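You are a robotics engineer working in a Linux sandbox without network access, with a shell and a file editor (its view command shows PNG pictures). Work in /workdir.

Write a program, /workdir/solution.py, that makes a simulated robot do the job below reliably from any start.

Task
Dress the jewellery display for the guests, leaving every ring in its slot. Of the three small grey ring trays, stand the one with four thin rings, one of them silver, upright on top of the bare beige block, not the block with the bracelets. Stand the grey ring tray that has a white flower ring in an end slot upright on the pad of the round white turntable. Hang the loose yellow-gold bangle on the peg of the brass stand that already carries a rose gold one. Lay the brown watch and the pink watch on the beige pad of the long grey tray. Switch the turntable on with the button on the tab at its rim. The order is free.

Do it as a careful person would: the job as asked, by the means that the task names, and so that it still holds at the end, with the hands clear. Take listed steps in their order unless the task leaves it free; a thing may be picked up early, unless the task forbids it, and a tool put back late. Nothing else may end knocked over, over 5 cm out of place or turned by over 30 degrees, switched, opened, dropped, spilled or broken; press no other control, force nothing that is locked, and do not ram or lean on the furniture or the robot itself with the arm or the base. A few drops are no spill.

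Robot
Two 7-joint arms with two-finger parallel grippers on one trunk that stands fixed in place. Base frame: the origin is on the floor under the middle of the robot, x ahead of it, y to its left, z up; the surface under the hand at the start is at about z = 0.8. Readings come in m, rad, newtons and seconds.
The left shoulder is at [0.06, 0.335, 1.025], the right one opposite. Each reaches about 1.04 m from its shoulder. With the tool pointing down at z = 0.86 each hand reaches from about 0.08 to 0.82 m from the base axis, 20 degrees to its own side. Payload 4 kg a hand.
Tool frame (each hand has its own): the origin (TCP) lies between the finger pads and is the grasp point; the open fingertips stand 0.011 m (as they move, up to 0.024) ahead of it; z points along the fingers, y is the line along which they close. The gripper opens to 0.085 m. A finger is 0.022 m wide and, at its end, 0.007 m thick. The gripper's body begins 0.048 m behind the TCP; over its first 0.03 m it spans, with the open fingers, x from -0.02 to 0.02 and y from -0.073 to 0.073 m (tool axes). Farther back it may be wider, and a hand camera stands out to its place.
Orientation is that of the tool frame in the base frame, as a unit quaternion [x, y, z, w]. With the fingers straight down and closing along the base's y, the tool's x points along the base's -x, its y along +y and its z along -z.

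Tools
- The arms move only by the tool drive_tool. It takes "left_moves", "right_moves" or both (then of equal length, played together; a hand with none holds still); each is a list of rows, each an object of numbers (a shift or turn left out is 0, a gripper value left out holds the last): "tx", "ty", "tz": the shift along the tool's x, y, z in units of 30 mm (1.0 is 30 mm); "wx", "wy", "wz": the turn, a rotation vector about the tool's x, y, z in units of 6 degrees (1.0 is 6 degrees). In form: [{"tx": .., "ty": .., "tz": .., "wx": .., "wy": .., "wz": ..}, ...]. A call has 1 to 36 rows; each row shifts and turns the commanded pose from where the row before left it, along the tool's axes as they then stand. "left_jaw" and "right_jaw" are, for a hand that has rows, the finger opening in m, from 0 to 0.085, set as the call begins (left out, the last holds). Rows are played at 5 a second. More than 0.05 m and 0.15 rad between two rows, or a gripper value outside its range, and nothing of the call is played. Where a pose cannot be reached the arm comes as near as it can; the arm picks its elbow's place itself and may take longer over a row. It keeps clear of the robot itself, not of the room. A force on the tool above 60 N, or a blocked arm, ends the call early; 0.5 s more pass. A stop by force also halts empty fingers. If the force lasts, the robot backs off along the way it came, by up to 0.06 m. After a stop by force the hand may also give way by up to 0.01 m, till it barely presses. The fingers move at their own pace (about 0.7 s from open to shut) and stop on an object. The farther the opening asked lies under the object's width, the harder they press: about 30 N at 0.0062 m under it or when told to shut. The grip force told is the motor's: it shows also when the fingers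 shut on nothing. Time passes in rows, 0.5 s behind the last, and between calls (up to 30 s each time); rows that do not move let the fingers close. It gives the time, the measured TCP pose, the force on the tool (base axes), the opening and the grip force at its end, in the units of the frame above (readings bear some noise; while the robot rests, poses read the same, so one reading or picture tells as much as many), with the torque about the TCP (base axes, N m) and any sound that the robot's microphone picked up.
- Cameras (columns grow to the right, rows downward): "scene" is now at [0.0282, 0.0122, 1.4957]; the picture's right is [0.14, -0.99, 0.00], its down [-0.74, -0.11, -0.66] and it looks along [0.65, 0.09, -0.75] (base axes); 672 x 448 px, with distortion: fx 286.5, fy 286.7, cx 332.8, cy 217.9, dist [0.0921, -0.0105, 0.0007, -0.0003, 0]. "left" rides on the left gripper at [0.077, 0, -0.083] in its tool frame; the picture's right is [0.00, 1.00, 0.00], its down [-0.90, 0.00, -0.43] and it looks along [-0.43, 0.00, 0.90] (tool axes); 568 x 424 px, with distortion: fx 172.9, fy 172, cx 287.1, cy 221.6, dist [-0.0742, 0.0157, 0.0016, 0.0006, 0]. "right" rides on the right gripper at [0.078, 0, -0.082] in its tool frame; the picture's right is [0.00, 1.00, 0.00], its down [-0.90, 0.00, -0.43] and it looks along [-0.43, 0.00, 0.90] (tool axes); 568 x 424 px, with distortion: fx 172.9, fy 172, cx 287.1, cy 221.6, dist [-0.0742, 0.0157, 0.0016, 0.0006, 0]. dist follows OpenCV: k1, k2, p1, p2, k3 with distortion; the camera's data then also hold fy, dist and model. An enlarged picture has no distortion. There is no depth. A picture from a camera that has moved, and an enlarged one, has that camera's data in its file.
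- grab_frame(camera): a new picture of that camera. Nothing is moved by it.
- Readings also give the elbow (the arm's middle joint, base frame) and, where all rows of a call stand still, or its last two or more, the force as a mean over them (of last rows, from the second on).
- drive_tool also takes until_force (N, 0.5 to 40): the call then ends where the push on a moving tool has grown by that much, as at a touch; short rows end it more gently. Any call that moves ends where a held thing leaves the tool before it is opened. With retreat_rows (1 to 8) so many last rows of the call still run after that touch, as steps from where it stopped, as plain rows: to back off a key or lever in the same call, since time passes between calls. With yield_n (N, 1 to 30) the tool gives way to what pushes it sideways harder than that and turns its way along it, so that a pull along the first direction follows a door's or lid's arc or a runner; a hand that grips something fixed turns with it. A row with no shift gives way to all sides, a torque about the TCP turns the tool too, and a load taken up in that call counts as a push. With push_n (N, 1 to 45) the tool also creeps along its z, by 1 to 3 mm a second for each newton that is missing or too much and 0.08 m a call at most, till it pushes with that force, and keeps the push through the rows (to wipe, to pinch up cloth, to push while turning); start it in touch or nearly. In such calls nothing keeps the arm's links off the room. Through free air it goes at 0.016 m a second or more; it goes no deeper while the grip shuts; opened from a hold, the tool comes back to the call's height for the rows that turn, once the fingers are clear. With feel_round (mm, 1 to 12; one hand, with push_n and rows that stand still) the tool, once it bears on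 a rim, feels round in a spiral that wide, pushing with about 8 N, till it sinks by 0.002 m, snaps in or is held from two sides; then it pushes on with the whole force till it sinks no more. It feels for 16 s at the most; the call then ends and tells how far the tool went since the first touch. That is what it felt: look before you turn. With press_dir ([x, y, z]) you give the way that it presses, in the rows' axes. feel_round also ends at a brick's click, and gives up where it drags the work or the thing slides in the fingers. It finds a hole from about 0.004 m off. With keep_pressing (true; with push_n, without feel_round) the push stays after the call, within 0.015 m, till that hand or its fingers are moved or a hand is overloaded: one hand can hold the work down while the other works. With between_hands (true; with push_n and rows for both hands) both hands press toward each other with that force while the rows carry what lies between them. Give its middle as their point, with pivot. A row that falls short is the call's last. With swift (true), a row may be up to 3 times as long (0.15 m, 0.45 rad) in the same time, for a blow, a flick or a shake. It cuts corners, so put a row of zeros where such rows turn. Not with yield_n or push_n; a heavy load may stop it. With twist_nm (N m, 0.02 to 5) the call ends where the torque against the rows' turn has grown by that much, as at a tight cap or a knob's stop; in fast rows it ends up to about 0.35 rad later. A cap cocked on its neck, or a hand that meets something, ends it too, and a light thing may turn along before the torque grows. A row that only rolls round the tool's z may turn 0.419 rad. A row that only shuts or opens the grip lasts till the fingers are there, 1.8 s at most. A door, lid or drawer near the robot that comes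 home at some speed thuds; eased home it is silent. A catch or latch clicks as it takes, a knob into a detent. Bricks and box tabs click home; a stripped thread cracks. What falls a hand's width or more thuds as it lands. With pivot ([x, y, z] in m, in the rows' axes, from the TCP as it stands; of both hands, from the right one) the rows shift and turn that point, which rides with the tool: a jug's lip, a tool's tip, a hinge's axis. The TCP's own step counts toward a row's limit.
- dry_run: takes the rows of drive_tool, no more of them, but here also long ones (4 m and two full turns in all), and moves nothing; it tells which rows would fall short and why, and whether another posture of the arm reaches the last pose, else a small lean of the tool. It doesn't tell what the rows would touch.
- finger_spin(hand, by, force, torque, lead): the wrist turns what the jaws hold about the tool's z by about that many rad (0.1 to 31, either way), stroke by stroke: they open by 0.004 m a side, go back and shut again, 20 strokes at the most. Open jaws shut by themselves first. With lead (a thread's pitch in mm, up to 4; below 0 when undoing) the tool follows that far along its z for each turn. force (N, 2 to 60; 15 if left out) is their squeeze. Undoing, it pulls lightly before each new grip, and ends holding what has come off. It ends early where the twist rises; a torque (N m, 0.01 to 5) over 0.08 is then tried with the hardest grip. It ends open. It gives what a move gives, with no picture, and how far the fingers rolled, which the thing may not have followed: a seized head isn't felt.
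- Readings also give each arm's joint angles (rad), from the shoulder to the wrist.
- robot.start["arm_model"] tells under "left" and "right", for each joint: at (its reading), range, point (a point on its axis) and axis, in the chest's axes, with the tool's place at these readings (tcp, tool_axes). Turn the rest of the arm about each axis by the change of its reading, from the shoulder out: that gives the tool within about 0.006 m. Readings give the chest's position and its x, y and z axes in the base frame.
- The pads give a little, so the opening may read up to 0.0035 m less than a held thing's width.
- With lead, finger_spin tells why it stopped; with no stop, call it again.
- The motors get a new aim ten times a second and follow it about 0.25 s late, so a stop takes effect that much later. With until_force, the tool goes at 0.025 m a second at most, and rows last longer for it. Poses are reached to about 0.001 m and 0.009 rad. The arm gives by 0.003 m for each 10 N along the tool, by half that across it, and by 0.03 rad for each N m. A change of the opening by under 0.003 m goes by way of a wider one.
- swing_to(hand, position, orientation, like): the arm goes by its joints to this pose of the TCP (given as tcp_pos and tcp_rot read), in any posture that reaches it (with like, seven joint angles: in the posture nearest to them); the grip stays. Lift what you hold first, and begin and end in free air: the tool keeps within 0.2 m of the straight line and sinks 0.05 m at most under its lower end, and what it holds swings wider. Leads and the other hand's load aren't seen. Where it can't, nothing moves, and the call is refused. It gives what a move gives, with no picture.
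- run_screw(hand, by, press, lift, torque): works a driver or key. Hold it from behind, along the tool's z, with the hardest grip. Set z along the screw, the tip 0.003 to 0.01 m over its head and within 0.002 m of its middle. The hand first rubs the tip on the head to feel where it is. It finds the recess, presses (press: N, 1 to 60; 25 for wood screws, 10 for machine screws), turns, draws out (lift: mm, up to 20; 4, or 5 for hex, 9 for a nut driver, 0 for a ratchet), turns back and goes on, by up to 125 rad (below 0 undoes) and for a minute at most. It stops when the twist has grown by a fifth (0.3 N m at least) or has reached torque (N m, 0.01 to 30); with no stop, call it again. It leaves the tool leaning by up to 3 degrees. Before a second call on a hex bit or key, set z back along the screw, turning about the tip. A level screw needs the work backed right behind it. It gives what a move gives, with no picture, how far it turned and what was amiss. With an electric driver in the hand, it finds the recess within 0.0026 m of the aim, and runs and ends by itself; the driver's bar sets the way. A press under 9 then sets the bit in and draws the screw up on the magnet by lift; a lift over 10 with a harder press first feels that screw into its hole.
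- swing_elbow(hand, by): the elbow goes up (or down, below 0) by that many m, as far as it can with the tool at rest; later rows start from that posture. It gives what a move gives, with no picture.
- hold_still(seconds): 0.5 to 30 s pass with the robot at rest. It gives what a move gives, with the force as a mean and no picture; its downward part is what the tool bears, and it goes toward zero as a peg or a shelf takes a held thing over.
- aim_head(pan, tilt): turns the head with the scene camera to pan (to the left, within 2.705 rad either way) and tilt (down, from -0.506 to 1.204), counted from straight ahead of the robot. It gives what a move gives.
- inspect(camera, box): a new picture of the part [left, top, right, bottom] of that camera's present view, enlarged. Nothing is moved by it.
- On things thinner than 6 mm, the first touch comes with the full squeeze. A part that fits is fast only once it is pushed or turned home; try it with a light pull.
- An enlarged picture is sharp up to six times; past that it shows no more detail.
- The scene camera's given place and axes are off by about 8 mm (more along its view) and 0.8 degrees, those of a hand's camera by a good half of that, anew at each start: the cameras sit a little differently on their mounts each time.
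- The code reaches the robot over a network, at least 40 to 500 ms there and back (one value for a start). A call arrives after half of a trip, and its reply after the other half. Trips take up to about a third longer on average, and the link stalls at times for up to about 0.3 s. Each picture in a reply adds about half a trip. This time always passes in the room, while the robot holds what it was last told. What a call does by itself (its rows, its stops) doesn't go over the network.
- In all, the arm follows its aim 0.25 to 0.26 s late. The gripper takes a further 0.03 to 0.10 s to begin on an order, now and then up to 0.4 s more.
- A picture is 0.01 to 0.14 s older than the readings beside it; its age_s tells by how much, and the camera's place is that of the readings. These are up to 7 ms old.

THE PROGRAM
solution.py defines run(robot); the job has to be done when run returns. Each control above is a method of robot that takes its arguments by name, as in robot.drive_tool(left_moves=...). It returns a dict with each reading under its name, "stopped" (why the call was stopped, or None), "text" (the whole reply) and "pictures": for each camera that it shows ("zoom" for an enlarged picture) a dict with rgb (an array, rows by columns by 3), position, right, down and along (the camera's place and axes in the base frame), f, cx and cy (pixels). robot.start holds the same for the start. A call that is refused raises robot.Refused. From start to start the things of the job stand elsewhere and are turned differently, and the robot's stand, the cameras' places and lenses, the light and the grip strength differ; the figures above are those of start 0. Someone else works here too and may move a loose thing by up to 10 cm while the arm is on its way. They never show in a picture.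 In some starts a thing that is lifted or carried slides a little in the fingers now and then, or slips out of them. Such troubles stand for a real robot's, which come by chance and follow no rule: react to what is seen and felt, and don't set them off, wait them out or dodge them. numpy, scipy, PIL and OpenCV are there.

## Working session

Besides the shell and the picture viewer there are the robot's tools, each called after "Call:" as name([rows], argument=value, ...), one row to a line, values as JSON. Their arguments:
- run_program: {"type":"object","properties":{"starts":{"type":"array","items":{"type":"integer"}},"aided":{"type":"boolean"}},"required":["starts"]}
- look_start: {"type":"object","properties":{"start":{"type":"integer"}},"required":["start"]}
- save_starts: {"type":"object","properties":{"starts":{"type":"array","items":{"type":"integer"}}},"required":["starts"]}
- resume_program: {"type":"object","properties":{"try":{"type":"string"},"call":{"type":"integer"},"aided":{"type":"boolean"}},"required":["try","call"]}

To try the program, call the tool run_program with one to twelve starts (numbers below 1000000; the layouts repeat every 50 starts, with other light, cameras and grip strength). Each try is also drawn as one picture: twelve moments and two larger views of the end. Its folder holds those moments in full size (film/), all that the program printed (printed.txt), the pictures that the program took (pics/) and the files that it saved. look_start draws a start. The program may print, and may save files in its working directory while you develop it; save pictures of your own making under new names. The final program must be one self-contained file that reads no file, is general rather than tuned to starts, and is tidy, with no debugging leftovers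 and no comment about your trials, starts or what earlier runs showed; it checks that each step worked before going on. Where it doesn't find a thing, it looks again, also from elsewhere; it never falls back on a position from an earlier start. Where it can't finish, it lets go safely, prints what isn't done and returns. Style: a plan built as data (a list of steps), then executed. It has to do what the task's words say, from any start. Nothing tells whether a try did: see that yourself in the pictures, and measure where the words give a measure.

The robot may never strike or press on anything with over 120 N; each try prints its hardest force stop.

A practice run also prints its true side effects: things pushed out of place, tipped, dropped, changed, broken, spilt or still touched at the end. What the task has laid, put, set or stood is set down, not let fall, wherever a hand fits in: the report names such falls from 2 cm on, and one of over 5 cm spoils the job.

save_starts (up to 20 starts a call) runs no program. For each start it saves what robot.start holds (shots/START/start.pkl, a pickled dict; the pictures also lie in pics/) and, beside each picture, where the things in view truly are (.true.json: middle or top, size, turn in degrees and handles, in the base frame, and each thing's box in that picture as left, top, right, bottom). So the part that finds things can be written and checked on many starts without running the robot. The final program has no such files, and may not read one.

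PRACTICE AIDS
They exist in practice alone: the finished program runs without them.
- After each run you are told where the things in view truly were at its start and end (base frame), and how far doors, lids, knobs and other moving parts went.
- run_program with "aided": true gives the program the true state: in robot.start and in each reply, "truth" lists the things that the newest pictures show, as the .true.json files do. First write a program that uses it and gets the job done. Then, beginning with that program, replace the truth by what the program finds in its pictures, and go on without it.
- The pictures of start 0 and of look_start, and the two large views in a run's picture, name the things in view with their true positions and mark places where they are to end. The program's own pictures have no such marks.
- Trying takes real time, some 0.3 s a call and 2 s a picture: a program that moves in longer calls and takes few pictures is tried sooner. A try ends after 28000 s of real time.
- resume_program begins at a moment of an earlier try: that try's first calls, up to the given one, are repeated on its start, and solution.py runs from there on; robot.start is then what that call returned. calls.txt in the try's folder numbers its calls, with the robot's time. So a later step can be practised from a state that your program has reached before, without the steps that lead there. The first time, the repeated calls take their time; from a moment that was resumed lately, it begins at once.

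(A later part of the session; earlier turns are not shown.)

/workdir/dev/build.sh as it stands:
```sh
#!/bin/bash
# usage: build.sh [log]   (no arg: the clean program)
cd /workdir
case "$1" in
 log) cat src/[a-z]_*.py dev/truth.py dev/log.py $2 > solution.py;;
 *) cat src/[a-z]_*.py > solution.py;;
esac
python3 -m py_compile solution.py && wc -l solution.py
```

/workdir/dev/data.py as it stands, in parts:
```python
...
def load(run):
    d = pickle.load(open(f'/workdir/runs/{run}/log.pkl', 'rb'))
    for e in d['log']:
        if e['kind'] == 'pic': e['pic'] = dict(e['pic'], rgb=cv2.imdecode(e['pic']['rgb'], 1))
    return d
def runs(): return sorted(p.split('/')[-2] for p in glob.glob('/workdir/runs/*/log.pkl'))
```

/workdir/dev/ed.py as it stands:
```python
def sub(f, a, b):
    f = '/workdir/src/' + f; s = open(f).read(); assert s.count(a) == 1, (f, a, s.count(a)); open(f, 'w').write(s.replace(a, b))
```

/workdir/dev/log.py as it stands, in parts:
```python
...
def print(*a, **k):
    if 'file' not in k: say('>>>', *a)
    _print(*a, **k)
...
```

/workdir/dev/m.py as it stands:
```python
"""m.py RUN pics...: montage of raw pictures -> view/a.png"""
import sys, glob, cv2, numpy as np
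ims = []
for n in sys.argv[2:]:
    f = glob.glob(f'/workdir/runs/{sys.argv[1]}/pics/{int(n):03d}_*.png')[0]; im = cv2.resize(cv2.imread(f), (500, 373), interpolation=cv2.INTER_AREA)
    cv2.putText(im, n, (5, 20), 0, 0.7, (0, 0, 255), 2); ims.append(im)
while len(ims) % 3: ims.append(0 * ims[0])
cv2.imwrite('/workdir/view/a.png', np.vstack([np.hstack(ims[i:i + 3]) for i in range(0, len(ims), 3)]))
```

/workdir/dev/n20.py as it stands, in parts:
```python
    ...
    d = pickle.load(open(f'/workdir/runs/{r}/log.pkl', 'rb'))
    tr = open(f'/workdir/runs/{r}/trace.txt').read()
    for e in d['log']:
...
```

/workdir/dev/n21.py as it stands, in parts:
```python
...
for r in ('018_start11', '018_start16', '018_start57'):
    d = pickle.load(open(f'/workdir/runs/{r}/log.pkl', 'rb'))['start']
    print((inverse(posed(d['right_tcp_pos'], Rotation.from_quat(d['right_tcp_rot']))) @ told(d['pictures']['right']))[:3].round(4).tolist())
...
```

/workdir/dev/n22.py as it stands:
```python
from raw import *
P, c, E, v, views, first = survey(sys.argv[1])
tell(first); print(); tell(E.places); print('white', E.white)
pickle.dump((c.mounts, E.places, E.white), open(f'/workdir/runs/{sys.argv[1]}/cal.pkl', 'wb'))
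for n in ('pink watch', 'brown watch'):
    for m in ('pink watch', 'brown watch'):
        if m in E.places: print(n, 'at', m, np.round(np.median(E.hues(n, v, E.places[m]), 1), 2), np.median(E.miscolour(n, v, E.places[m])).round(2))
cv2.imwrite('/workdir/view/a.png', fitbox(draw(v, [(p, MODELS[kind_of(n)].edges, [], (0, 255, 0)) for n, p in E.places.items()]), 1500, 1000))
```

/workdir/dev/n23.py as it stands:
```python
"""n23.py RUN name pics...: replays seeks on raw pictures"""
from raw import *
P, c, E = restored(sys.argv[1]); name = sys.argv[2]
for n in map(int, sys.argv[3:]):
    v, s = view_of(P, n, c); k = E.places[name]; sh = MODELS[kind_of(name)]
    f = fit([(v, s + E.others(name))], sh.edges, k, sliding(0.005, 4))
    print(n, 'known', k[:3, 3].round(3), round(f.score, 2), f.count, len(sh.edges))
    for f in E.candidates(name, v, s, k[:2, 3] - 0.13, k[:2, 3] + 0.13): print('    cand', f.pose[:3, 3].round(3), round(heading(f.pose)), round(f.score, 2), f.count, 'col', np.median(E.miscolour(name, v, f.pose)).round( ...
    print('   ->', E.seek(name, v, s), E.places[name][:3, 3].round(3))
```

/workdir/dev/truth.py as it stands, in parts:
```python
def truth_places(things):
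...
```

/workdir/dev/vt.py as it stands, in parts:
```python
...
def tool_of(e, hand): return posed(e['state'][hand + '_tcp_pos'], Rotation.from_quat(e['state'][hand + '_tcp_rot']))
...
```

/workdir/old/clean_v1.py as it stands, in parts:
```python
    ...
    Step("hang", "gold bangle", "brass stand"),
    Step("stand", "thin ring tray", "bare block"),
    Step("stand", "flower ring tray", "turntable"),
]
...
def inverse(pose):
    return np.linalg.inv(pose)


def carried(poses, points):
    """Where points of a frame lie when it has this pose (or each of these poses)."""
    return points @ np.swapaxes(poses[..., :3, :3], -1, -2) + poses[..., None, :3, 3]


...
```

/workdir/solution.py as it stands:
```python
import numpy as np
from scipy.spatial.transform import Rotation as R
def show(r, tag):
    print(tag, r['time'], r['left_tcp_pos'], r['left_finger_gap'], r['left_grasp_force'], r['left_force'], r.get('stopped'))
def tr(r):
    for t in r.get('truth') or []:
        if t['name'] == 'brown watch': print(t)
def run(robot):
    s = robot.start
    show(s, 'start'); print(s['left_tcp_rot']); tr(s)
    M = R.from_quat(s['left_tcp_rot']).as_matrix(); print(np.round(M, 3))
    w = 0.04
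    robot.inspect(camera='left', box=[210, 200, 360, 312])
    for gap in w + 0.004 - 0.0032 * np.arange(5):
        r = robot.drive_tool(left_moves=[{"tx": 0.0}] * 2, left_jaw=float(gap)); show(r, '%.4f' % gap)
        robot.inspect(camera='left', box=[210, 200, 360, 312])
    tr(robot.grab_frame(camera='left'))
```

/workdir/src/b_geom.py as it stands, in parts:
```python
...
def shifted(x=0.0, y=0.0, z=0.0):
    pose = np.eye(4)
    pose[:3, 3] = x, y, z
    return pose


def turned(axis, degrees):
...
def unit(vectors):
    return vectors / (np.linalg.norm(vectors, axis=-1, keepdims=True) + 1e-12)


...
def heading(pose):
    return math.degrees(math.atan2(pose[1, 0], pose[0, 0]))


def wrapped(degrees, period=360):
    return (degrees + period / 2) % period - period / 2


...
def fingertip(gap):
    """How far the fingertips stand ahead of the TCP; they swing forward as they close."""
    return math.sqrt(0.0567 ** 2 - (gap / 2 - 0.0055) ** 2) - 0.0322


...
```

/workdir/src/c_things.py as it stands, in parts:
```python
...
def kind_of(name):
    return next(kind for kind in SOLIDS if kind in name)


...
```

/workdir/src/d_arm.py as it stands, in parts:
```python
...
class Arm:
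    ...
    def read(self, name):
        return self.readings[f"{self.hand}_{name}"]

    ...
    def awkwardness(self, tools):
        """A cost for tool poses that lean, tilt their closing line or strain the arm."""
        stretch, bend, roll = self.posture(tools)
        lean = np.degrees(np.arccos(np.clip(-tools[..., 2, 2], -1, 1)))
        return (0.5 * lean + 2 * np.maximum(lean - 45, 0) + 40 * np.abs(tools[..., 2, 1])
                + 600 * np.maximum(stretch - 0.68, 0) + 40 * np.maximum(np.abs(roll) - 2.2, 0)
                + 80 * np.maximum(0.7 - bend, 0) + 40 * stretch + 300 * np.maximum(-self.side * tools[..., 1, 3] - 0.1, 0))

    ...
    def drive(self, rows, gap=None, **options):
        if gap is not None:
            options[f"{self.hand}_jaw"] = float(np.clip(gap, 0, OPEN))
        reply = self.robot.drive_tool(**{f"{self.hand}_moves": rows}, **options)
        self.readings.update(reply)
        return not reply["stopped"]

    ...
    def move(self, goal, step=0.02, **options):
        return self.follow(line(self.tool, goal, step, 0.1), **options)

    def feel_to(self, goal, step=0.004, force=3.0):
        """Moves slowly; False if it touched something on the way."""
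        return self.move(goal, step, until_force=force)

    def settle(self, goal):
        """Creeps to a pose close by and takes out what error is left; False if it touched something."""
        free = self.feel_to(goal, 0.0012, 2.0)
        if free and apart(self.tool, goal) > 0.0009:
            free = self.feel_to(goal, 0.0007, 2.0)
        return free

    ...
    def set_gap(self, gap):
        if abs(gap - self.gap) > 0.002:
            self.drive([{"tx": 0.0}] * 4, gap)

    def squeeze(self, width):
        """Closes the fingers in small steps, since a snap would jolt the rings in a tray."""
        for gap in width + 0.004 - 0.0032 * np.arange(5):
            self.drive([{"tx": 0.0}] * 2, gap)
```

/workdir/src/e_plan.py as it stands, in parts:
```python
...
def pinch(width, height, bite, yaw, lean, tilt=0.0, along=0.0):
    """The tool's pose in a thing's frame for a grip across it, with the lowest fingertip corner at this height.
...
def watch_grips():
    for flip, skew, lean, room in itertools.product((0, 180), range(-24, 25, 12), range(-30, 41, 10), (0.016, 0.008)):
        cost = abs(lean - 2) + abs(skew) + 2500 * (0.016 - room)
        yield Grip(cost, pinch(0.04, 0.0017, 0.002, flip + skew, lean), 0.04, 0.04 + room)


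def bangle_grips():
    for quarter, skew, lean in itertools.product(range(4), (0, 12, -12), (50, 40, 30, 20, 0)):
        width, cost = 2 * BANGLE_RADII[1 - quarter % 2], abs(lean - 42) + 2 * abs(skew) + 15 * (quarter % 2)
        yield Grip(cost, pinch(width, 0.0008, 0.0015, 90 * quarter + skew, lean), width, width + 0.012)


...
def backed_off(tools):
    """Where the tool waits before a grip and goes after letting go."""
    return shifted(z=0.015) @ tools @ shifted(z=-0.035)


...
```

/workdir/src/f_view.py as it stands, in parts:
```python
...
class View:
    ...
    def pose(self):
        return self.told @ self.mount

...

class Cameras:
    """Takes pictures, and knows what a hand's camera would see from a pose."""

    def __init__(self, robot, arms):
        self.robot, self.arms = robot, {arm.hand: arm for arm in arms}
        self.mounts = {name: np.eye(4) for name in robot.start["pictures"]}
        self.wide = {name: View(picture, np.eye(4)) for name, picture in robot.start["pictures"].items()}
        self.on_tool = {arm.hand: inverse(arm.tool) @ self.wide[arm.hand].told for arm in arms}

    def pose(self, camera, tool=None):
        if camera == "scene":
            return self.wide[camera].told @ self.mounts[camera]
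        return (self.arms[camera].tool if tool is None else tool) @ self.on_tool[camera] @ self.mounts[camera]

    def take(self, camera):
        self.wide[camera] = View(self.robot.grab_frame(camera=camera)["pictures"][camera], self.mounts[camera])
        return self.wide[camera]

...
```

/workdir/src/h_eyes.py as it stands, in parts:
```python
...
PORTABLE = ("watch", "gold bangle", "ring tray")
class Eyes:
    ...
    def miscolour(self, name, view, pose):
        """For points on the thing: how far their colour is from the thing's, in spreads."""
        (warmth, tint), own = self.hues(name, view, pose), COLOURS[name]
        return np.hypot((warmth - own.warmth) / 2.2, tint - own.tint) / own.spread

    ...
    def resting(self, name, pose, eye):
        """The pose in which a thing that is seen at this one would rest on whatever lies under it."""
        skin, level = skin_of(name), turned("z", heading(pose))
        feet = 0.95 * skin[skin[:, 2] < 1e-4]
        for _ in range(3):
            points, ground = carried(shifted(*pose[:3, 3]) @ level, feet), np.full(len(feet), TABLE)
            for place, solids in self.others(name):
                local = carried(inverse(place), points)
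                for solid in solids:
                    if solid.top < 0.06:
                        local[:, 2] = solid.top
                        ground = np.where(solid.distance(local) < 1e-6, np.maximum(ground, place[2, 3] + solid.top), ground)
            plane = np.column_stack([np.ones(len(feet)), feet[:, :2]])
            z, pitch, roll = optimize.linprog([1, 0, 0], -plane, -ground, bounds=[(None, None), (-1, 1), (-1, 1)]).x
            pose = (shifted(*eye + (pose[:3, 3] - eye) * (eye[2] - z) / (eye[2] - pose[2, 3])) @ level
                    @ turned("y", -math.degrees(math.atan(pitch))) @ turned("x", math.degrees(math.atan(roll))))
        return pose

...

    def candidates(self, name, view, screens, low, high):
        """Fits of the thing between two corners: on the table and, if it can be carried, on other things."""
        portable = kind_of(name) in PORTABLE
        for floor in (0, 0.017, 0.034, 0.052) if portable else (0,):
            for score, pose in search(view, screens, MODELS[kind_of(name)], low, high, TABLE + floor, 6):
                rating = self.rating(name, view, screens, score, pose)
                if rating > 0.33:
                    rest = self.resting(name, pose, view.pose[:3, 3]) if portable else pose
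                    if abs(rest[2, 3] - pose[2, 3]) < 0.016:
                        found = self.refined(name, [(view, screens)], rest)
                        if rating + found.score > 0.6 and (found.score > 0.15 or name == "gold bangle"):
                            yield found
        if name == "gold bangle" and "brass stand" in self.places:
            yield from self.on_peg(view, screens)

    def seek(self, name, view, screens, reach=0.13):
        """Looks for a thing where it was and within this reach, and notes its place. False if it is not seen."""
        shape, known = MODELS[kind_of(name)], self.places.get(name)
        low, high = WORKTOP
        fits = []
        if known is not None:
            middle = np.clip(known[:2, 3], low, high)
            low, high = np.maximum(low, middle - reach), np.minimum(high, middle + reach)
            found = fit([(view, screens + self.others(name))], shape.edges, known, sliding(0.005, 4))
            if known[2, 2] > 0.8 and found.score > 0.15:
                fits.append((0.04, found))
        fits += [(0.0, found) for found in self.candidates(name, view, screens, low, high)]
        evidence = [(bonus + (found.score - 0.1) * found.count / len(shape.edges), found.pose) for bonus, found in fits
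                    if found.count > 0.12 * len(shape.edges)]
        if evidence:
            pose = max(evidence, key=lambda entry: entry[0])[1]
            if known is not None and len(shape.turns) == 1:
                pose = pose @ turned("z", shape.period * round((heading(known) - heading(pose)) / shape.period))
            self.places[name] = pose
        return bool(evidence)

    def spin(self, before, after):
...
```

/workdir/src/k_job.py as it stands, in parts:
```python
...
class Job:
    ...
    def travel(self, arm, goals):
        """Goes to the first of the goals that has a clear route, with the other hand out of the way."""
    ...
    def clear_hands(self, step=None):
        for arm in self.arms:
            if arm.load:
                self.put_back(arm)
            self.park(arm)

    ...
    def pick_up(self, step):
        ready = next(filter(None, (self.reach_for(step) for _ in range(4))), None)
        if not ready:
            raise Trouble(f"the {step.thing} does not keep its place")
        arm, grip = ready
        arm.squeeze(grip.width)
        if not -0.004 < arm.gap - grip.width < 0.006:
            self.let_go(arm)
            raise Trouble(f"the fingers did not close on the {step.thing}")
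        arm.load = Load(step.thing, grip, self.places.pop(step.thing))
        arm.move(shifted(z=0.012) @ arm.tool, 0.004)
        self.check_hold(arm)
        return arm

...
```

Call:
resume_program(try="019_start20", call=99, aided=true)

```text
start 20: the program ran to its end; ended at 214 s after 12 calls; force stops 1, the hardest at 60 N; side effects: watch tray was pushed out of place; watch tray is still touched; picture: runs/022_start20/film.png
truly, at the start (base frame, m): knot ring tray middle [0.785, -0.051, 0.811], turned 165.0 degrees; small block top top [0.32, 0.035, 0.852], turned 96.0 degrees; shell ring tray middle [0.584, 0.064, 0.811], turned 114.0 degrees; turntable pad top [0.421, -0.202, 0.834], turned -117.0 degrees; gold bangle middle [0.451, -0.365, 0.803], turned 26.0 degrees; bangle stand peg top [0.423, -0.512, 0.952], turned -35.0 degrees; brown watch middle [0.498, 0.39, 0.805], turned 99.0 degrees; watch tray pad top [0.863, 0.224, 0.832], turned -90.0 degrees; pink watch middle [0.373, 0.409, 0.805], turned 102.0 degrees; turntable switch middle [0.349, -0.165, 0.816], slid to -0.0 (shut 0.0, open 0.002); turntable plate middle [0.421, -0.202, 0.831], turned to 0.0 degrees (shut 0.0, open 360.0); small display block middle [0.32, 0.035, 0.826], turned 94.0 degrees; round rose gold bangle middle [0.44, -0.487, 0.922], turned -35.0 degrees; display turntable middle [0.41, -0.197, 0.813], turned -117.0 degrees; rose gold butterfly bracelet chain middle [0.649, 0.13, 0.844]; bracelet display block middle [0.668, 0.168, 0.827], turned -90.0 degrees
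truly, at the end (base frame, m): knot ring tray middle [0.785, -0.051, 0.811], turned 165.0 degrees; small block top top [0.32, 0.035, 0.852], turned 96.0 degrees; shell ring tray middle [0.584, 0.064, 0.811], turned 114.0 degrees; turntable pad top [0.421, -0.202, 0.834], turned -117.0 degrees; gold bangle middle [0.451, -0.365, 0.803], turned 26.0 degrees; bangle stand peg top [0.423, -0.512, 0.952], turned -35.0 degrees; brown watch middle [0.931, 0.207, 0.848], turned 92.0 degrees; watch tray pad top [0.905, 0.207, 0.842], turned -94.0 degrees; pink watch middle [0.373, 0.409, 0.805], turned 102.0 degrees; turntable switch middle [0.349, -0.165, 0.816], slid to -0.0 (shut 0.0, open 0.002); grey watch tray middle [0.905, 0.206, 0.828], turned -94.0 degrees; silver butterfly bracelet chain middle [0.684, 0.206, 0.846]; silver butterfly bracelet middle [0.687, 0.169, 0.854], turned -88.0 degrees; silver butterfly bracelet chain middle [0.686, 0.131, 0.846]; bracelet display block middle [0.668, 0.168, 0.827], turned -90.0 degrees; rose gold butterfly bracelet chain middle [0.646, 0.207, 0.844]
truly, parts that move: turntable switch slides from 0 (shut) to 2 (open) mm: -0 at the start, -0 to -0 on the way, -0 at the end; turntable plate turns from 0 (shut) to 360 (open) degrees: 0 at the start, 0 to 0 on the way, 0 at the end; scale tare key slides from 0 (shut) to 2 (open) mm: -0 at the start, -0 to -0 on the way, -0 at the end; terminal clear key slides from 0 (shut) to 2 (open) mm: -0 at the start, -0 to -0 on the way, -0 at the end; cleaning drawer slides from 0 (shut) to 280 (open) mm: 0 at the start, 0 to 0 on the way, 0 at the end; pink ring box lid turns from 0 (shut) to 100 (open) degrees: -0 at the start, -0 to -0 on the way, -0 at the end; packing drawer slides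 from 0 (shut) to 280 (open) mm: 0 at the start, 0 to 0 on the way, 0 at the end; cleaner start key slides from 0 (shut) to 2 (open) mm: -0 at the start, -0 to -0 on the way, -0 at the end
start 206.1 [0.8522, 0.2359, 0.8596] 0.0576 0.5 [-1.6, -0.3, -0.1] None
[0.859, -0.47, 0.2, 0.047]
{'name': 'brown watch', 'centre': [0.921, 0.209, 0.848], 'size': [0.235, 0.04, 0.01], 'yaw': 94.0, 'tilt': 4, 'foot_top_z': [0.834, 0.861]}
[[ 0.479 -0.825  0.299]
 [-0.788 -0.554 -0.268]
 [ 0.387 -0.107 -0.916]]
0.0440 207.5 [0.8519, 0.236, 0.8599] 0.0446 0.6 [-0.2, -0.1, 0.9] None
0.0408 209.3 [0.8525, 0.2355, 0.8605] 0.0411 0.7 [0.4, -1.3, 4.2] None
0.0376 210.5 [0.8529, 0.2357, 0.8611] 0.0377 0.9 [0.2, -0.6, 3.9] None
0.0344 212.3 [0.8526, 0.2357, 0.8614] 0.035 1.0 [0.4, -1.3, 3.8] None
0.0312 213.4 [0.8527, 0.2359, 0.8619] 0.0317 1.0 [0.9, 0.1, 5.6] None
{'name': 'brown watch', 'centre': [0.931, 0.207, 0.848], 'size': [0.235, 0.04, 0.01], 'yaw': 92.0, 'tilt': 4, 'foot_top_z': [0.834, 0.862]}
```

```bash
cd /workdir; cp old/clean_v1.py solution.py; cd dev; export OMP_NUM_THREADS=1 OPENBLAS_NUM_THREADS=1
cat > n24.py <<'E'
"""Per carry: the grip's lean, how far the thing had moved in the fingers at the look before putting down, or when it slipped."""
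from vt import *
N = {'brown watch': 'brown watch', 'pink watch': 'pink watch', 'gold bangle': 'gold bangle', 'thin ring tray': 'knot ring tray', 'flower ring tray': 'shell ring tray'}
for r in [x for x in runs() if x[:3] in sys.argv[1:]]:
    d = pickle.load(open(f'/workdir/runs/{r}/log.pkl', 'rb')); pics = [e for e in d['log'] if e['kind'] == 'pic' and e['camera'] != 'scene' and 'dist' in e['pic']]
    L = [(float(l.split()[0]), l[7:]) for l in open(f'/workdir/runs/{r}/trace.txt') if l[:6].strip().replace('.', '').isdigit()]
    out = []
    for i, (t, l) in enumerate(L):
        if not l.startswith('picked'): continue
        ch = [m for _, m in L[:i] if m.startswith('choose')][-1]; name = next(n for n in N if n in ch); h = 'left' if ' left ' in ch else 'right'
        end = next((u, m) for u, m in L[i + 1:] if m.startswith('let go') or 'left the tool' in m)
        g = [e for e in pics if e['state']['time'] < t][-1]; tg = tool_of(g, h)
        s = f"{name.split()[0][:5]} L{math.degrees(math.acos(-tg[2, 2])):.0f}"
        for e in [e for e in pics if t < e['state']['time'] < end[0]][:1]:
            a, b = g['all'].get(N[name]), [x for x in e['truth'] if x['name'] == N[name]]
            if b:
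                te = tool_of(e, h); rel = tg[:3, :3] @ (carried(inverse(te), np.array([b[0]['centre']]))[0] - carried(inverse(tg), np.array([a['centre']]))[0])
                s += ' dz%.1f' % (1000 * rel[2])
        if 'left the tool' in end[1]: s += ' OUT@%.0fs' % (end[0] - t)
        out.append(s)
    print(r, ' | '.join(out))
E
python3 n24.py 008 009 017 018
```

```text
008_start0 brown L30 dz-1.7 | pink L10 OUT@12s | pink L0 dz-0.7 | gold L40 dz0.3 | thin L0 dz-0.1 | flowe L0 dz-9.0 | flowe L10 dz0.1
008_start1 brown L40 dz-0.0 | pink L0 dz-0.5 | gold L40 dz-0.5 | thin L0 dz-3.8 | flowe L10 dz0.7Traceback (most recent call last):
  File "/workdir/dev/n24.py", line 13, in <module>
    s = f"{name.split()[0][:5]} L{math.degrees(math.acos(-tg[2, 2])):.0f}"
                                               ~~~~~~~~~^^^^^^^^^^^
ValueError: math domain error
```

```bash
cd /workdir/dev; export OMP_NUM_THREADS=1 OPENBLAS_NUM_THREADS=1; sed -i 's/math.acos(-tg\[2, 2\])/math.acos(min(1,-tg[2, 2]))/' n24.py; python3 n24.py 008 009 017 018
```

```text
008_start0 brown L30 dz-1.7 | pink L10 OUT@12s | pink L0 dz-0.7 | gold L40 dz0.3 | thin L0 dz-0.1 | flowe L0 dz-9.0 | flowe L10 dz0.1
008_start1 brown L40 dz-0.0 | pink L0 dz-0.5 | gold L40 dz-0.5 | thin L0 dz-3.8 | flowe L10 dz0.7
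008_start6 brown L30 dz-1.7 | pink L30 OUT@6s | pink L10 OUT@5s | pink L0 dz-0.9 | gold L40 dz-0.3 | thin L30 dz-3.1 | flowe L0 dz-2.6
008_start8 brown L20 dz-0.4 | pink L0 dz-0.2 | gold L40 dz-0.3 | thin L5 dz0.2 | flowe L0 dz-0.6
009_start2 brown L10 dz0.7 | pink L10 dz-1.3 | gold L30 dz-1.6 OUT@28s | thin L10 dz0.2 | flowe L0 dz-0.4
009_start3 brown L40 dz0.1 | pink L0 dz-0.8 | gold L40 dz-0.5 | thin L0 dz-0.6 | flowe L0 dz0.2
009_start4 brown L30 dz0.7 | pink L0 dz0.2 | gold L40 dz-0.1 | thin L10 dz0.7 | flowe L0 dz-0.2
009_start5 brown L0 dz0.1 | pink L0 dz0.7 | gold L40 dz0.6 | thin L10 dz0.1 | flowe L10 | flowe L0 | flowe L0 | flowe L10 | flowe L0 | flowe L0 | flowe L10 | flowe L10 | flowe L0 | flowe L0 | flowe L10 | flowe L0 | flowe L20 | flowe L10
009_start56 brown L0 dz0.4 | pink L30 dz0.0 | gold L40 dz-0.1 | thin L20 dz-1.0 | flowe L0 dz-5.3
009_start58 brown L20 dz-1.4 | pink L10 dz-1.3 | gold L40 dz1.0 | thin L5 dz-1.9 | flowe L0 dz-0.4
009_start7 brown L30 OUT@6s | brown L30 dz-0.3 | pink L30 dz0.0 OUT@16s | pink L40 OUT@3s | gold L40 dz0.2 | thin L10 dz-0.5 | flowe L30 dz-5.6
009_start9 brown L0 dz0.6 | pink L0 dz1.0 | gold L40 dz-1.0 | thin L0 dz0.5 | flowe L10 dz-3.9
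017_start10 brown L40 dz-0.4 | pink L30 OUT@10s | pink L30 dz-0.3 | gold L40 dz-0.3 | thin L14 OUT@5s | thin L0 dz-2.9 | flowe L0 dz-0.0
017_start11 brown L10 dz-0.9 | pink L0 dz1.4 | thin L10 dz-0.4 | flowe L0 dz0.2
017_start12 brown L40 dz-0.7 | pink L0 dz-0.0 | gold L30 dz-0.3 | thin L20 dz-0.0 | flowe L0 dz0.1
017_start13 
017_start14 brown L30 dz-0.7 | pink L10 dz0.1 | gold L40 dz-1.0 | thin L20 dz-0.3 | flowe L0 dz-0.3
017_start15 brown L10 OUT@6s | brown L40 OUT@4s | brown L40 dz-0.2 | pink L20 OUT@6s | pink L0 dz2.8 | gold L40 dz-0.4 | thin L0 dz-0.6 | flowe L0 dz-0.6
017_start17 brown L30 dz-0.0 | pink L0 dz-0.4 | gold L40 dz-0.6 | thin L10 dz-0.2 | flowe L0 dz-7.9
017_start19 brown L30 dz0.2 | pink L20 OUT@13s | pink L0 dz-1.4 | gold L50 dz-0.4 | thin L0 dz-0.2 | flowe L10 dz-0.5
017_start54 brown L30 dz-0.2 | pink L0 dz-0.0 | gold L40 dz0.8 | thin L10 dz-0.3 | flowe L0 dz0.5
017_start55 brown L0 dz0.3 | pink L0 dz-1.1 | gold L40 dz-1.5 | thin L10 dz-0.1 | flowe L10 dz-0.7
018_start11 brown L10 dz-0.6 | pink L0 dz0.1 | gold L40 dz0.3 | thin L10 dz-0.1 | flowe L0 dz0.0
018_start13 brown L40 dz0.1 | pink L30 OUT@6s | pink L20 dz0.2 | gold L40 dz-0.3 | thin L30 dz0.2 | flowe L10 dz-0.5
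018_start16 brown L20 dz0.2 | pink L20 dz-1.0 | gold L40 dz-0.7 | thin L10 dz-0.8 | flowe L10 dz-0.1
018_start18 brown L20 dz-2.1 | pink L1 dz1.2 | gold L50 dz0.1 | thin L0 dz-0.5 | flowe L0 dz0.1
018_start51 brown L30 OUT@5s | brown L30 dz-0.2 | pink L10 OUT@6s | pink L20 dz-3.5 | gold L40 dz0.1 | thin L0 dz0.8 | flowe L10 dz-4.5
018_start52 brown L10 dz0.2 | pink L0 dz0.4 | gold L30 dz0.5 | thin L10 dz0.4 | flowe L0 dz-1.0
018_start57 brown L30 OUT@8s | brown L40 OUT@4s | brown L30 dz0.8 | pink L30 dz-0.3 | gold L40 dz0.2 | thin L10 dz-7.4 | flowe L30 dz-3.6
018_start60 brown L40 dz-0.1 | pink L30 dz-0.0 | gold L40 dz0.7 | thin L14 dz-1.1 | flowe L0 dz-0.7
```

```bash
cd /workdir/dev; cat > x_prof.py <<'E'


def truth_job(robot):
    job = Job(robot)
    job.clear_hands()
    job.readings.update(robot.aim_head(pan=0.0, tilt=0.92))
    job.cameras.take("scene")
    job.places.update(truth_places(list(TRUTH.values())))
    for p in job.places.values():
        p[2, 3] = TABLE
    job.planner.clutter = np.array([[1.05, 0.9, 0.86]])
    return job


def _run(robot):
    job = truth_job(robot)
    for name, arm, w, hs in (("pink watch", job.arms[0], 0.04, (10, 9, 8, 7, 6, 5, 4, 3, 1.5, 0)), ("gold bangle", job.arms[1], 0.055, (6, 5, 4, 3, 2, 1, 0))):
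        place = job.places[name]
        tools = [place @ pinch(w, 0.0, 0.001, yaw, 0) for yaw in (0, 180)]
        tool = min(tools, key=lambda t: arm.awkwardness(t))
        arm.set_gap(w + 0.012)
        job.travel(arm, [backed_off(tool)])
        for h in hs[::-1]:
            g = shifted(z=0.001 * h - 0.0005) @ tool
            arm.feel_to(shifted(z=0.002) @ g); arm.settle(g)
            out = []
            for gap in w + 0.004 - 0.0032 * np.arange(4):
                arm.drive([{"tx": 0.0}] * 3, gap)
                out.append("%.1f/%.1fN/z%.1f/f%.1f" % (1000 * arm.gap, arm.read("grasp_force"), 1000 * (arm.tool[2, 3] - fingertip(arm.gap) - 0.8), arm.read("force")[2]))
            arm.set_gap(w + 0.012)
            print(name, h, *out)
        job.cameras.take(arm.hand); print(TRUTH[name])
        arm.move(backed_off(arm.tool))
E
./build.sh log dev/x_prof.py
```

```text
1771 solution.py
```

Call:
run_program(starts=[4], aided=true)

```text
start 4: the program ran to its end; ended at 262 s after 147 calls; force stops 0; side effects: none; picture: runs/023_start4/film.png
truly, at the start (base frame, m): knot ring tray middle [0.733, -0.055, 0.811], turned 66.0 degrees; small block top top [0.37, 0.029, 0.852], turned -11.0 degrees; shell ring tray middle [0.619, 0.015, 0.811], turned 154.0 degrees; turntable pad top [0.399, -0.199, 0.834], turned -19.0 degrees; gold bangle middle [0.272, -0.409, 0.803], turned 98.0 degrees; bangle stand peg top [0.514, -0.431, 0.952], turned -141.0 degrees; brown watch middle [0.463, 0.385, 0.805], turned 177.0 degrees; watch tray pad top [0.813, 0.224, 0.832], turned -90.0 degrees; pink watch middle [0.281, 0.206, 0.805], turned 96.0 degrees; turntable switch middle [0.373, -0.276, 0.816], slid to -0.0 (shut 0.0, open 0.002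); small display block middle [0.37, 0.029, 0.826], turned -13.0 degrees; bracelet display block middle [0.618, 0.168, 0.827], turned -90.0 degrees; turntable plate middle [0.399, -0.199, 0.831], turned to 0.0 degrees (shut 0.0, open 360.0); display turntable middle [0.395, -0.211, 0.813], turned -19.0 degrees; wreath ring tray middle [0.545, -0.075, 0.811], turned -91.0 degrees; round rose gold bangle middle [0.533, -0.454, 0.922], turned -141.0 degrees
truly, at the end (base frame, m): knot ring tray middle [0.733, -0.055, 0.811], turned 66.0 degrees; small block top top [0.37, 0.029, 0.852], turned -11.0 degrees; shell ring tray middle [0.619, 0.015, 0.811], turned 154.0 degrees; turntable pad top [0.399, -0.199, 0.834], turned -19.0 degrees; gold bangle middle [0.272, -0.409, 0.803], turned 98.0 degrees; bangle stand peg top [0.514, -0.431, 0.952], turned -141.0 degrees; brown watch middle [0.463, 0.385, 0.805], turned 177.0 degrees; watch tray pad top [0.813, 0.224, 0.832], turned -90.0 degrees; pink watch middle [0.281, 0.206, 0.805], turned 96.0 degrees; turntable switch middle [0.373, -0.276, 0.816], slid to -0.0 (shut 0.0, open 0.002); packing drawer middle [0.403, -0.4, 0.699], slid to 0.0 (shut 0.0, open 0.28); turntable plate middle [0.399, -0.199, 0.831], turned to 0.0 degrees (shut 0.0, open 360.0); display turntable middle [0.395, -0.211, 0.813], turned -19.0 degrees; brass bangle stand middle [0.522, -0.44, 0.878], turned -141.0 degrees; round rose gold bangle middle [0.533, -0.454, 0.922], turned -141.0 degrees; guarantee card middle [0.55, -0.602, 0.8], turned -90.0 degrees
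truly, parts that move: turntable switch slides from 0 (shut) to 2 (open) mm: -0 at the start, -0 to -0 on the way, -0 at the end; turntable plate turns from 0 (shut) to 360 (open) degrees: 0 at the start, 0 to 0 on the way, 0 at the end; scale tare key slides from 0 (shut) to 2 (open) mm: -0 at the start, -0 to -0 on the way, -0 at the end; cleaning drawer slides from 0 (shut) to 280 (open) mm: 0 at the start, 0 to 0 on the way, 0 at the end; terminal clear key slides from 0 (shut) to 2 (open) mm: -0 at the start, -0 to -0 on the way, -0 at the end; packing drawer slides from 0 (shut) to 280 (open) mm: 0 at the start, 0 to 0 on the way, 0 at the end
pink watch 0 44.3/0.1N/z-0.0/f-0.9 41.1/0.1N/z-0.1/f1.5 39.8/5.2N/z0.1/f2.7 39.8/16.4N/z0.2/f3.1
pink watch 1.5 44.7/0.0N/z1.6/f-0.1 41.8/0.1N/z1.1/f0.0 40.0/5.2N/z0.9/f0.0 40.0/16.2N/z1.0/f0.2
pink watch 3 44.4/0.0N/z4.4/f0.2 40.4/0.0N/z3.8/f0.1 39.9/6.4N/z3.9/f0.5 39.9/16.3N/z3.9/f-0.4
pink watch 4 43.5/0.0N/z5.0/f1.1 40.7/0.0N/z4.6/f-0.2 39.7/5.3N/z4.5/f0.5 39.7/16.0N/z4.5/f0.1
pink watch 5 45.1/0.1N/z5.7/f0.7 40.9/0.0N/z5.1/f-0.1 39.7/5.1N/z5.0/f0.0 39.7/15.9N/z5.0/f0.0
pink watch 6 44.5/0.0N/z7.4/f-0.4 40.4/0.0N/z6.8/f-0.3 39.1/3.3N/z6.7/f0.1 39.1/12.2N/z6.7/f0.2
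pink watch 7 44.2/0.0N/z7.1/f-0.6 41.2/0.0N/z6.6/f0.0 39.3/3.2N/z6.4/f0.5 39.3/13.2N/z6.4/f0.8
pink watch 8 43.9/0.1N/z8.4/f0.2 41.3/0.2N/z8.1/f1.0 38.1/0.1N/z7.6/f0.2 35.5/3.2N/z8.3/f2.5
pink watch 9 44.2/0.0N/z10.4/f-0.3 41.3/0.1N/z10.0/f0.8 37.9/0.0N/z9.5/f-0.2 34.2/0.1N/z9.2/f1.1
pink watch 10 44.4/0.0N/z10.9/f0.3 41.3/0.1N/z10.5/f0.5 37.3/0.1N/z9.9/f0.4 33.9/0.0N/z9.6/f0.6
{'name': 'pink watch', 'centre': [0.281, 0.206, 0.805], 'size': [0.235, 0.04, 0.01], 'yaw': 96.0, 'tilt': 1, 'foot_top_z': [0.799, 0.811]}
gold bangle 0 59.2/0.1N/z0.6/f0.5 56.3/0.6N/z0.0/f0.7 54.3/3.9N/z-0.1/f0.5 54.3/16.1N/z-0.0/f0.7
gold bangle 1 59.8/0.0N/z2.0/f-0.7 55.8/0.1N/z1.1/f-0.2 54.2/5.1N/z0.8/f0.2 54.2/16.9N/z0.9/f0.5
gold bangle 2 59.7/0.2N/z3.3/f-0.3 55.7/0.1N/z2.4/f-0.6 54.5/5.2N/z2.2/f-0.4 54.5/17.1N/z2.3/f1.4
gold bangle 3 59.6/0.1N/z4.5/f-0.2 55.6/0.0N/z3.6/f0.4 54.4/5.3N/z3.3/f0.5 54.4/16.7N/z3.4/f0.4
gold bangle 4 60.0/0.1N/z5.9/f-0.3 55.4/0.0N/z4.8/f-0.6 52.8/0.3N/z5.3/f4.5 50.0/1.7N/z5.8/f6.2
gold bangle 5 59.0/0.1N/z6.2/f-0.7 55.4/0.1N/z5.4/f-0.1 52.9/1.0N/z5.2/f2.4 50.1/0.4N/z5.8/f3.8
gold bangle 6 59.2/0.0N/z7.2/f-1.1 56.0/0.0N/z6.5/f0.1 53.3/0.3N/z6.0/f0.6 49.2/0.3N/z5.8/f2.1
{'name': 'gold bangle', 'centre': [0.272, -0.409, 0.803], 'size': [0.065, 0.055, 0.006], 'yaw': 98.0, 'tilt': 0, 'foot_top_z': [0.8, 0.806]}
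```

```bash
cd /workdir/dev; cp -r ../src ../old/src_v3; export OMP_NUM_THREADS=1 OPENBLAS_NUM_THREADS=1; python3 - <<'E'
from ed import sub
sub('e_plan.py','pinch(0.04, 0.0017, 0.002, flip + skew, lean)','pinch(0.04, 0.001, 0.0005, flip + skew, lean)')
sub('e_plan.py','pinch(width, 0.0008, 0.0015, 90 * quarter + skew, lean)','pinch(width, 0.001, 0.0003, 90 * quarter + skew, lean)')
sub('d_arm.py','''    def squeeze(self, width):
        """Closes the fingers in small steps, since a snap would jolt the rings in a tray."""
        for gap in width + 0.004 - 0.0032 * np.arange(5):
            self.drive([{"tx": 0.0}] * 2, gap)
''','''    def squeeze(self, width, grounded):
        """Closes the fingers in small steps, since a snap would jolt the rings in a tray.

        If grounded, their tips first feel down to the table, to get all there is of a flat thing.
        """
        first, *gaps = width + 0.004 - 0.0032 * np.arange(5)
        self.drive([{"tx": 0.0}] * 2, first)
        if grounded:
            self.feel_to(shifted(z=-0.004) @ self.tool, 0.0006, 1.5)
        for gap in gaps:
            self.drive([{"tx": 0.0}] * 2, gap)
''')
sub('k_job.py','''        arm.squeeze(grip.width)
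''','''        arm.squeeze(grip.width, grounded=kind_of(step.thing) != "ring tray" and self.places[step.thing][2, 3] < TABLE + 0.003)
''')
sub('h_eyes.py','''    def candidates(self, name, view, screens, low, high):''','''    def is_double(self, name, pose, eye):
        """Whether the eye has this pose in line with another thing of the same kind, and so sees only that one."""
        middle = MODELS[kind_of(name)].outline[None, :, :3].mean(1)
        sight = unit(carried(pose, middle) - eye)
        return any(np.linalg.norm(np.cross(sight, carried(place, middle) - eye)) < 0.025
                   and abs(wrapped(heading(place) - heading(pose), 180)) < 15
                   for other, place in self.places.items() if other != name and kind_of(other) == kind_of(name))

    def candidates(self, name, view, screens, low, high):''')
sub('h_eyes.py','''                if rating > 0.33:
                    rest = self.resting(name, pose, view.pose[:3, 3]) if portable else pose
''','''                if rating > 0.33 and not self.is_double(name, pose, eye):
                    rest = self.resting(name, pose, eye) if portable else pose
''')
sub('h_eyes.py','''        portable = kind_of(name) in PORTABLE
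        for floor in''','''        portable, eye = kind_of(name) in PORTABLE, view.pose[:3, 3]
        for floor in''')
E
cat n13.py n19.py; python3 n23.py 019_start29 "brown watch" 79 83 86
```

```text
"""n13.py part name [runs glob]: replays the logged seeks of a thing with the present code."""
from n0 import *
import glob
runs=sorted(sum((glob.glob('/workdir/runs/'+g) for g in (sys.argv[3:] or ['00[89]_*','017_*'])),[]))[int(sys.argv[1])::2]; n=0; errs=[]
for r in runs:
    d,c,E=restore(r.split('/')[-1]); k=0
    for e,p,v,sc in seeks(d):
        name=e['name']
        if sys.argv[2] not in name or k>13: continue
        k+=1; E.places=dict(e['before']); ok=E.seek(name,v,sc,e['reach']); T=truth_of(p).get(name); n+=1
        if T is None: continue
        mid=np.array([[0,0,0.003]]); err=1000*np.linalg.norm(carried(E.places[name],mid)-carried(T,mid)) if ok else -1
        if ok: errs.append(err)
        if not ok or err>6: print(r[-11:],round(p['state']['time']),p['camera'],name,'MISS' if not ok else round(err),'was',e['result'],'z',T[2,3].round(3))
print(n,np.percentile(errs,[50,90]).round(1))
"""n19.py glob: errors of the seeks in the traces, by thing and camera."""
import re,glob,sys,collections,numpy as np
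R=collections.defaultdict(list)
for g in sys.argv[1:]:
  for f in glob.glob(f'/workdir/runs/{g}/trace.txt'):
    named=False
    for l in open(f):
        named|='named' in l
        m=re.search(r'seek (.*) (scene|left|right) pic \d+ ok \[(.*)\] (\S+)',l)
        if m and named:
            e=np.array(m[3].split(),float); n=m[1].split()[-1] if 'ring tray' not in m[1] else 'ringtray'
            if abs(e[2])<2: R[n,m[2]=='scene'].append([*np.abs(e[:2]),np.hypot(*e[:2]),abs(float(m[4]))])
for k in sorted(R):
    r=np.array(R[k]); print(k[0],'head' if k[1] else 'hand',len(r),'xy',np.percentile(r[:,2],[50,90,100]).round(1),'x max',r[:,0].max(),'yaw',np.percentile(r[:,3],[50,90,100]).round(0))
79 known [0.449 0.301 0.8  ] 0.35 134 134
    cand [0.448 0.301 0.8  ] 89 0.35 134 col 0.28
   -> True [0.449 0.301 0.8  ]
83 known [0.449 0.301 0.8  ] 0.4 134 134
    cand [0.448 0.3   0.8  ] 88 0.39 134 col 0.4
   -> True [0.448 0.299 0.8  ]
86 known [0.448 0.299 0.8  ] 0.38 134 134
    cand [0.448 0.299 0.8  ] 89 0.39 134 col 0.37
   -> True [0.449 0.3   0.8  ]
```

```bash
cd /workdir/dev; export OMP_NUM_THREADS=1 OPENBLAS_NUM_THREADS=1; python3 - <<'E'
from ed import sub
sub('h_eyes.py','''        middle = MODELS[kind_of(name)].outline[None, :, :3].mean(1)
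        sight = unit(carried(pose, middle) - eye)
        return any(np.linalg.norm(np.cross(sight, carried(place, middle) - eye)) < 0.025
                   and abs(wrapped(heading(place) - heading(pose), 180)) < 15
                   for other, place in self.places.items() if other != name and kind_of(other) == kind_of(name))
''','''        middle = shifted(z=MODELS[kind_of(name)].outline[:, 2].mean())
        offsets = (inverse(place @ middle) @ along_sight(pose @ middle, eye, (place @ middle)[2, 3])
                   for other, place in self.places.items() if other != name and kind_of(other) == kind_of(name))
        return any(abs(offset[0, 3]) < 0.03 and abs(offset[1, 3]) < 0.012 and abs(offset[0, 0]) > 0.96 for offset in offsets)
''')
sub('h_eyes.py','''            pose = (shifted(*eye + (pose[:3, 3] - eye) * (eye[2] - z) / (eye[2] - pose[2, 3])) @ level
                    @ turned("y", -math.degrees(math.atan(pitch))) @ turned("x", math.degrees(math.atan(roll))))
''','''            pose = (along_sight(shifted(*pose[:3, 3]) @ level, eye, z)
                    @ turned("y", -math.degrees(math.atan(pitch))) @ turned("x", math.degrees(math.atan(roll))))
''')
sub('f_view.py','''class Cameras:''','''def along_sight(pose, eye, height):
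    """The pose, moved along the eye's line of sight to this height."""
    return shifted(*(eye - pose[:3, 3]) * (height - pose[2, 3]) / (eye[2] - pose[2, 3])) @ pose


class Cameras:''')
sub('h_eyes.py','''        evidence = [(bonus + (found.score - 0.1) * found.count / len(shape.edges), found.pose) for bonus, found in fits
                    if found.count > 0.12 * len(shape.edges)]
        if evidence:
            pose = max(evidence, key=lambda entry: entry[0])[1]
''','''        fits = [(bonus, found) for bonus, found in fits if found.count > 0.12 * len(shape.edges)]

        def evidence(bonus, found):
            doubt = 0.02 * min(np.median(self.miscolour(name, view, found.pose)), 3.5) ** 2
            return bonus - doubt + (found.score - 0.1) * found.count / len(shape.edges)

        if fits:
            pose = max(fits, key=lambda entry: evidence(*entry))[1].pose
''')
sub('h_eyes.py','''        return bool(evidence)
''','''        return bool(fits)
''')
E
python3 n23.py 019_start29 "brown watch" 79 83 86; (python3 n13.py 0 "" '017_*' '018_*' > /tmp/a0.txt 2>&1 &  python3 n13.py 1 "" '017_*' '018_*' > /tmp/a1.txt 2>&1; wait) ; cat /tmp/a0.txt /tmp/a1.txt
```

```text
79 known [0.449 0.301 0.8  ] 0.35 134 134
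    cand [0.448 0.301 0.8  ] 89 0.35 134 col 0.28
   -> True [0.449 0.301 0.8  ]
83 known [0.449 0.301 0.8  ] 0.4 134 134
    cand [0.448 0.3   0.8  ] 88 0.39 134 col 0.4
   -> True [0.448 0.299 0.8  ]
86 known [0.448 0.299 0.8  ] 0.38 134 134
    cand [0.448 0.299 0.8  ] 89 0.39 134 col 0.37
   -> True [0.449 0.3   0.8  ]
017_start10 64 scene thin ring tray 399 was True z 0.801
017_start10 64 scene flower ring tray 402 was True z 0.801
017_start10 108 right thin ring tray 400 was True z 0.801
017_start10 123 left flower ring tray 401 was True z 0.801
017_start12 68 scene flower ring tray 168 was True z 0.801
017_start12 68 scene third ring tray 170 was True z 0.801
017_start12 123 left flower ring tray 169 was True z 0.801
017_start12 133 left third ring tray 168 was True z 0.801
017_start14 64 scene thin ring tray 322 was True z 0.801
017_start14 64 scene flower ring tray 324 was True z 0.801
017_start14 107 left thin ring tray 323 was True z 0.801
017_start14 123 right flower ring tray 323 was True z 0.801
017_start14 170 left long tray 7 was True z 0.801
017_start54 68 scene flower ring tray 116 was True z 0.801
017_start54 121 right flower ring tray 117 was True z 0.801
017_start54 138 left third ring tray 116 was True z 0.801
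017_start54 187 left long tray 8 was True z 0.801
018_start11 74 scene thin ring tray 291 was True z 0.801
018_start11 74 scene flower ring tray 156 was True z 0.801
018_start11 74 scene third ring tray 182 was True z 0.801
018_start11 126 left thin ring tray 292 was True z 0.801
018_start11 145 right flower ring tray 155 was True z 0.801
018_start11 151 right third ring tray 179 was True z 0.801
018_start16 65 scene thin ring tray 218 was True z 0.801
018_start16 65 scene flower ring tray 195 was True z 0.801
018_start16 65 scene third ring tray 156 was True z 0.801
018_start16 113 left thin ring tray 219 was True z 0.801
018_start16 118 left flower ring tray 194 was True z 0.801
018_start16 127 left third ring tray 156 was True z 0.801
018_start51 59 scene flower ring tray 190 was True z 0.801
018_start51 59 scene third ring tray 193 was True z 0.801
018_start51 119 right flower ring tray 191 was True z 0.801
018_start51 125 right third ring tray 192 was True z 0.801
126 [  2.  194.7]
017_start11 74 scene thin ring tray 291 was True z 0.801
017_start11 74 scene flower ring tray 156 was True z 0.801
017_start11 74 scene third ring tray 182 was True z 0.801
017_start11 127 left thin ring tray 291 was True z 0.801
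017_start11 146 right flower ring tray 155 was True z 0.801
017_start11 152 right third ring tray 180 was True z 0.801
017_start13 60 scene thin ring tray 197 was True z 0.801
017_start13 60 scene third ring tray MISS was False z 0.801
017_start13 105 left third ring tray 351 was False z 0.801
017_start13 112 left third ring tray MISS was False z 0.801
017_start13 119 left third ring tray 352 was False z 0.801
017_start13 126 left third ring tray MISS was False z 0.801
017_start13 139 right third ring tray MISS was False z 0.801
017_start13 147 right third ring tray 344 was False z 0.801
017_start13 154 right third ring tray 354 was False z 0.801
017_start13 160 right third ring tray MISS was False z 0.801
017_start13 167 scene thin ring tray 197 was True z 0.801
017_start13 167 scene third ring tray MISS was False z 0.801
017_start19 68 scene flower ring tray 205 was True z 0.801
017_start19 68 scene third ring tray 206 was True z 0.801
017_start19 132 right flower ring tray 204 was True z 0.801
017_start19 141 right third ring tray 205 was True z 0.801
017_start55 61 scene flower ring tray 268 was True z 0.801
017_start55 112 left flower ring tray 267 was True z 0.801
017_start55 117 left third ring tray 271 was True z 0.801
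018_start13 59 scene thin ring tray 158 was True z 0.801
018_start13 59 scene flower ring tray 160 was True z 0.801
018_start13 103 right thin ring tray 157 was True z 0.801
018_start13 108 right flower ring tray 159 was True z 0.801
018_start18 60 scene thin ring tray 90 was True z 0.801
018_start18 60 scene flower ring tray 90 was True z 0.801
018_start18 107 left thin ring tray 89 was True z 0.801
018_start18 111 left flower ring tray 90 was True z 0.801
018_start52 59 scene thin ring tray 218 was True z 0.801
018_start52 59 scene flower ring tray 218 was True z 0.801
018_start52 105 left thin ring tray 217 was True z 0.801
018_start52 114 left flower ring tray 218 was True z 0.801
018_start60 66 scene thin ring tray 400 was True z 0.801
018_start60 66 scene flower ring tray 402 was True z 0.801
018_start60 110 right thin ring tray 401 was True z 0.801
018_start60 124 left flower ring tray 402 was True z 0.801
126 [  1.7 267.8]
```

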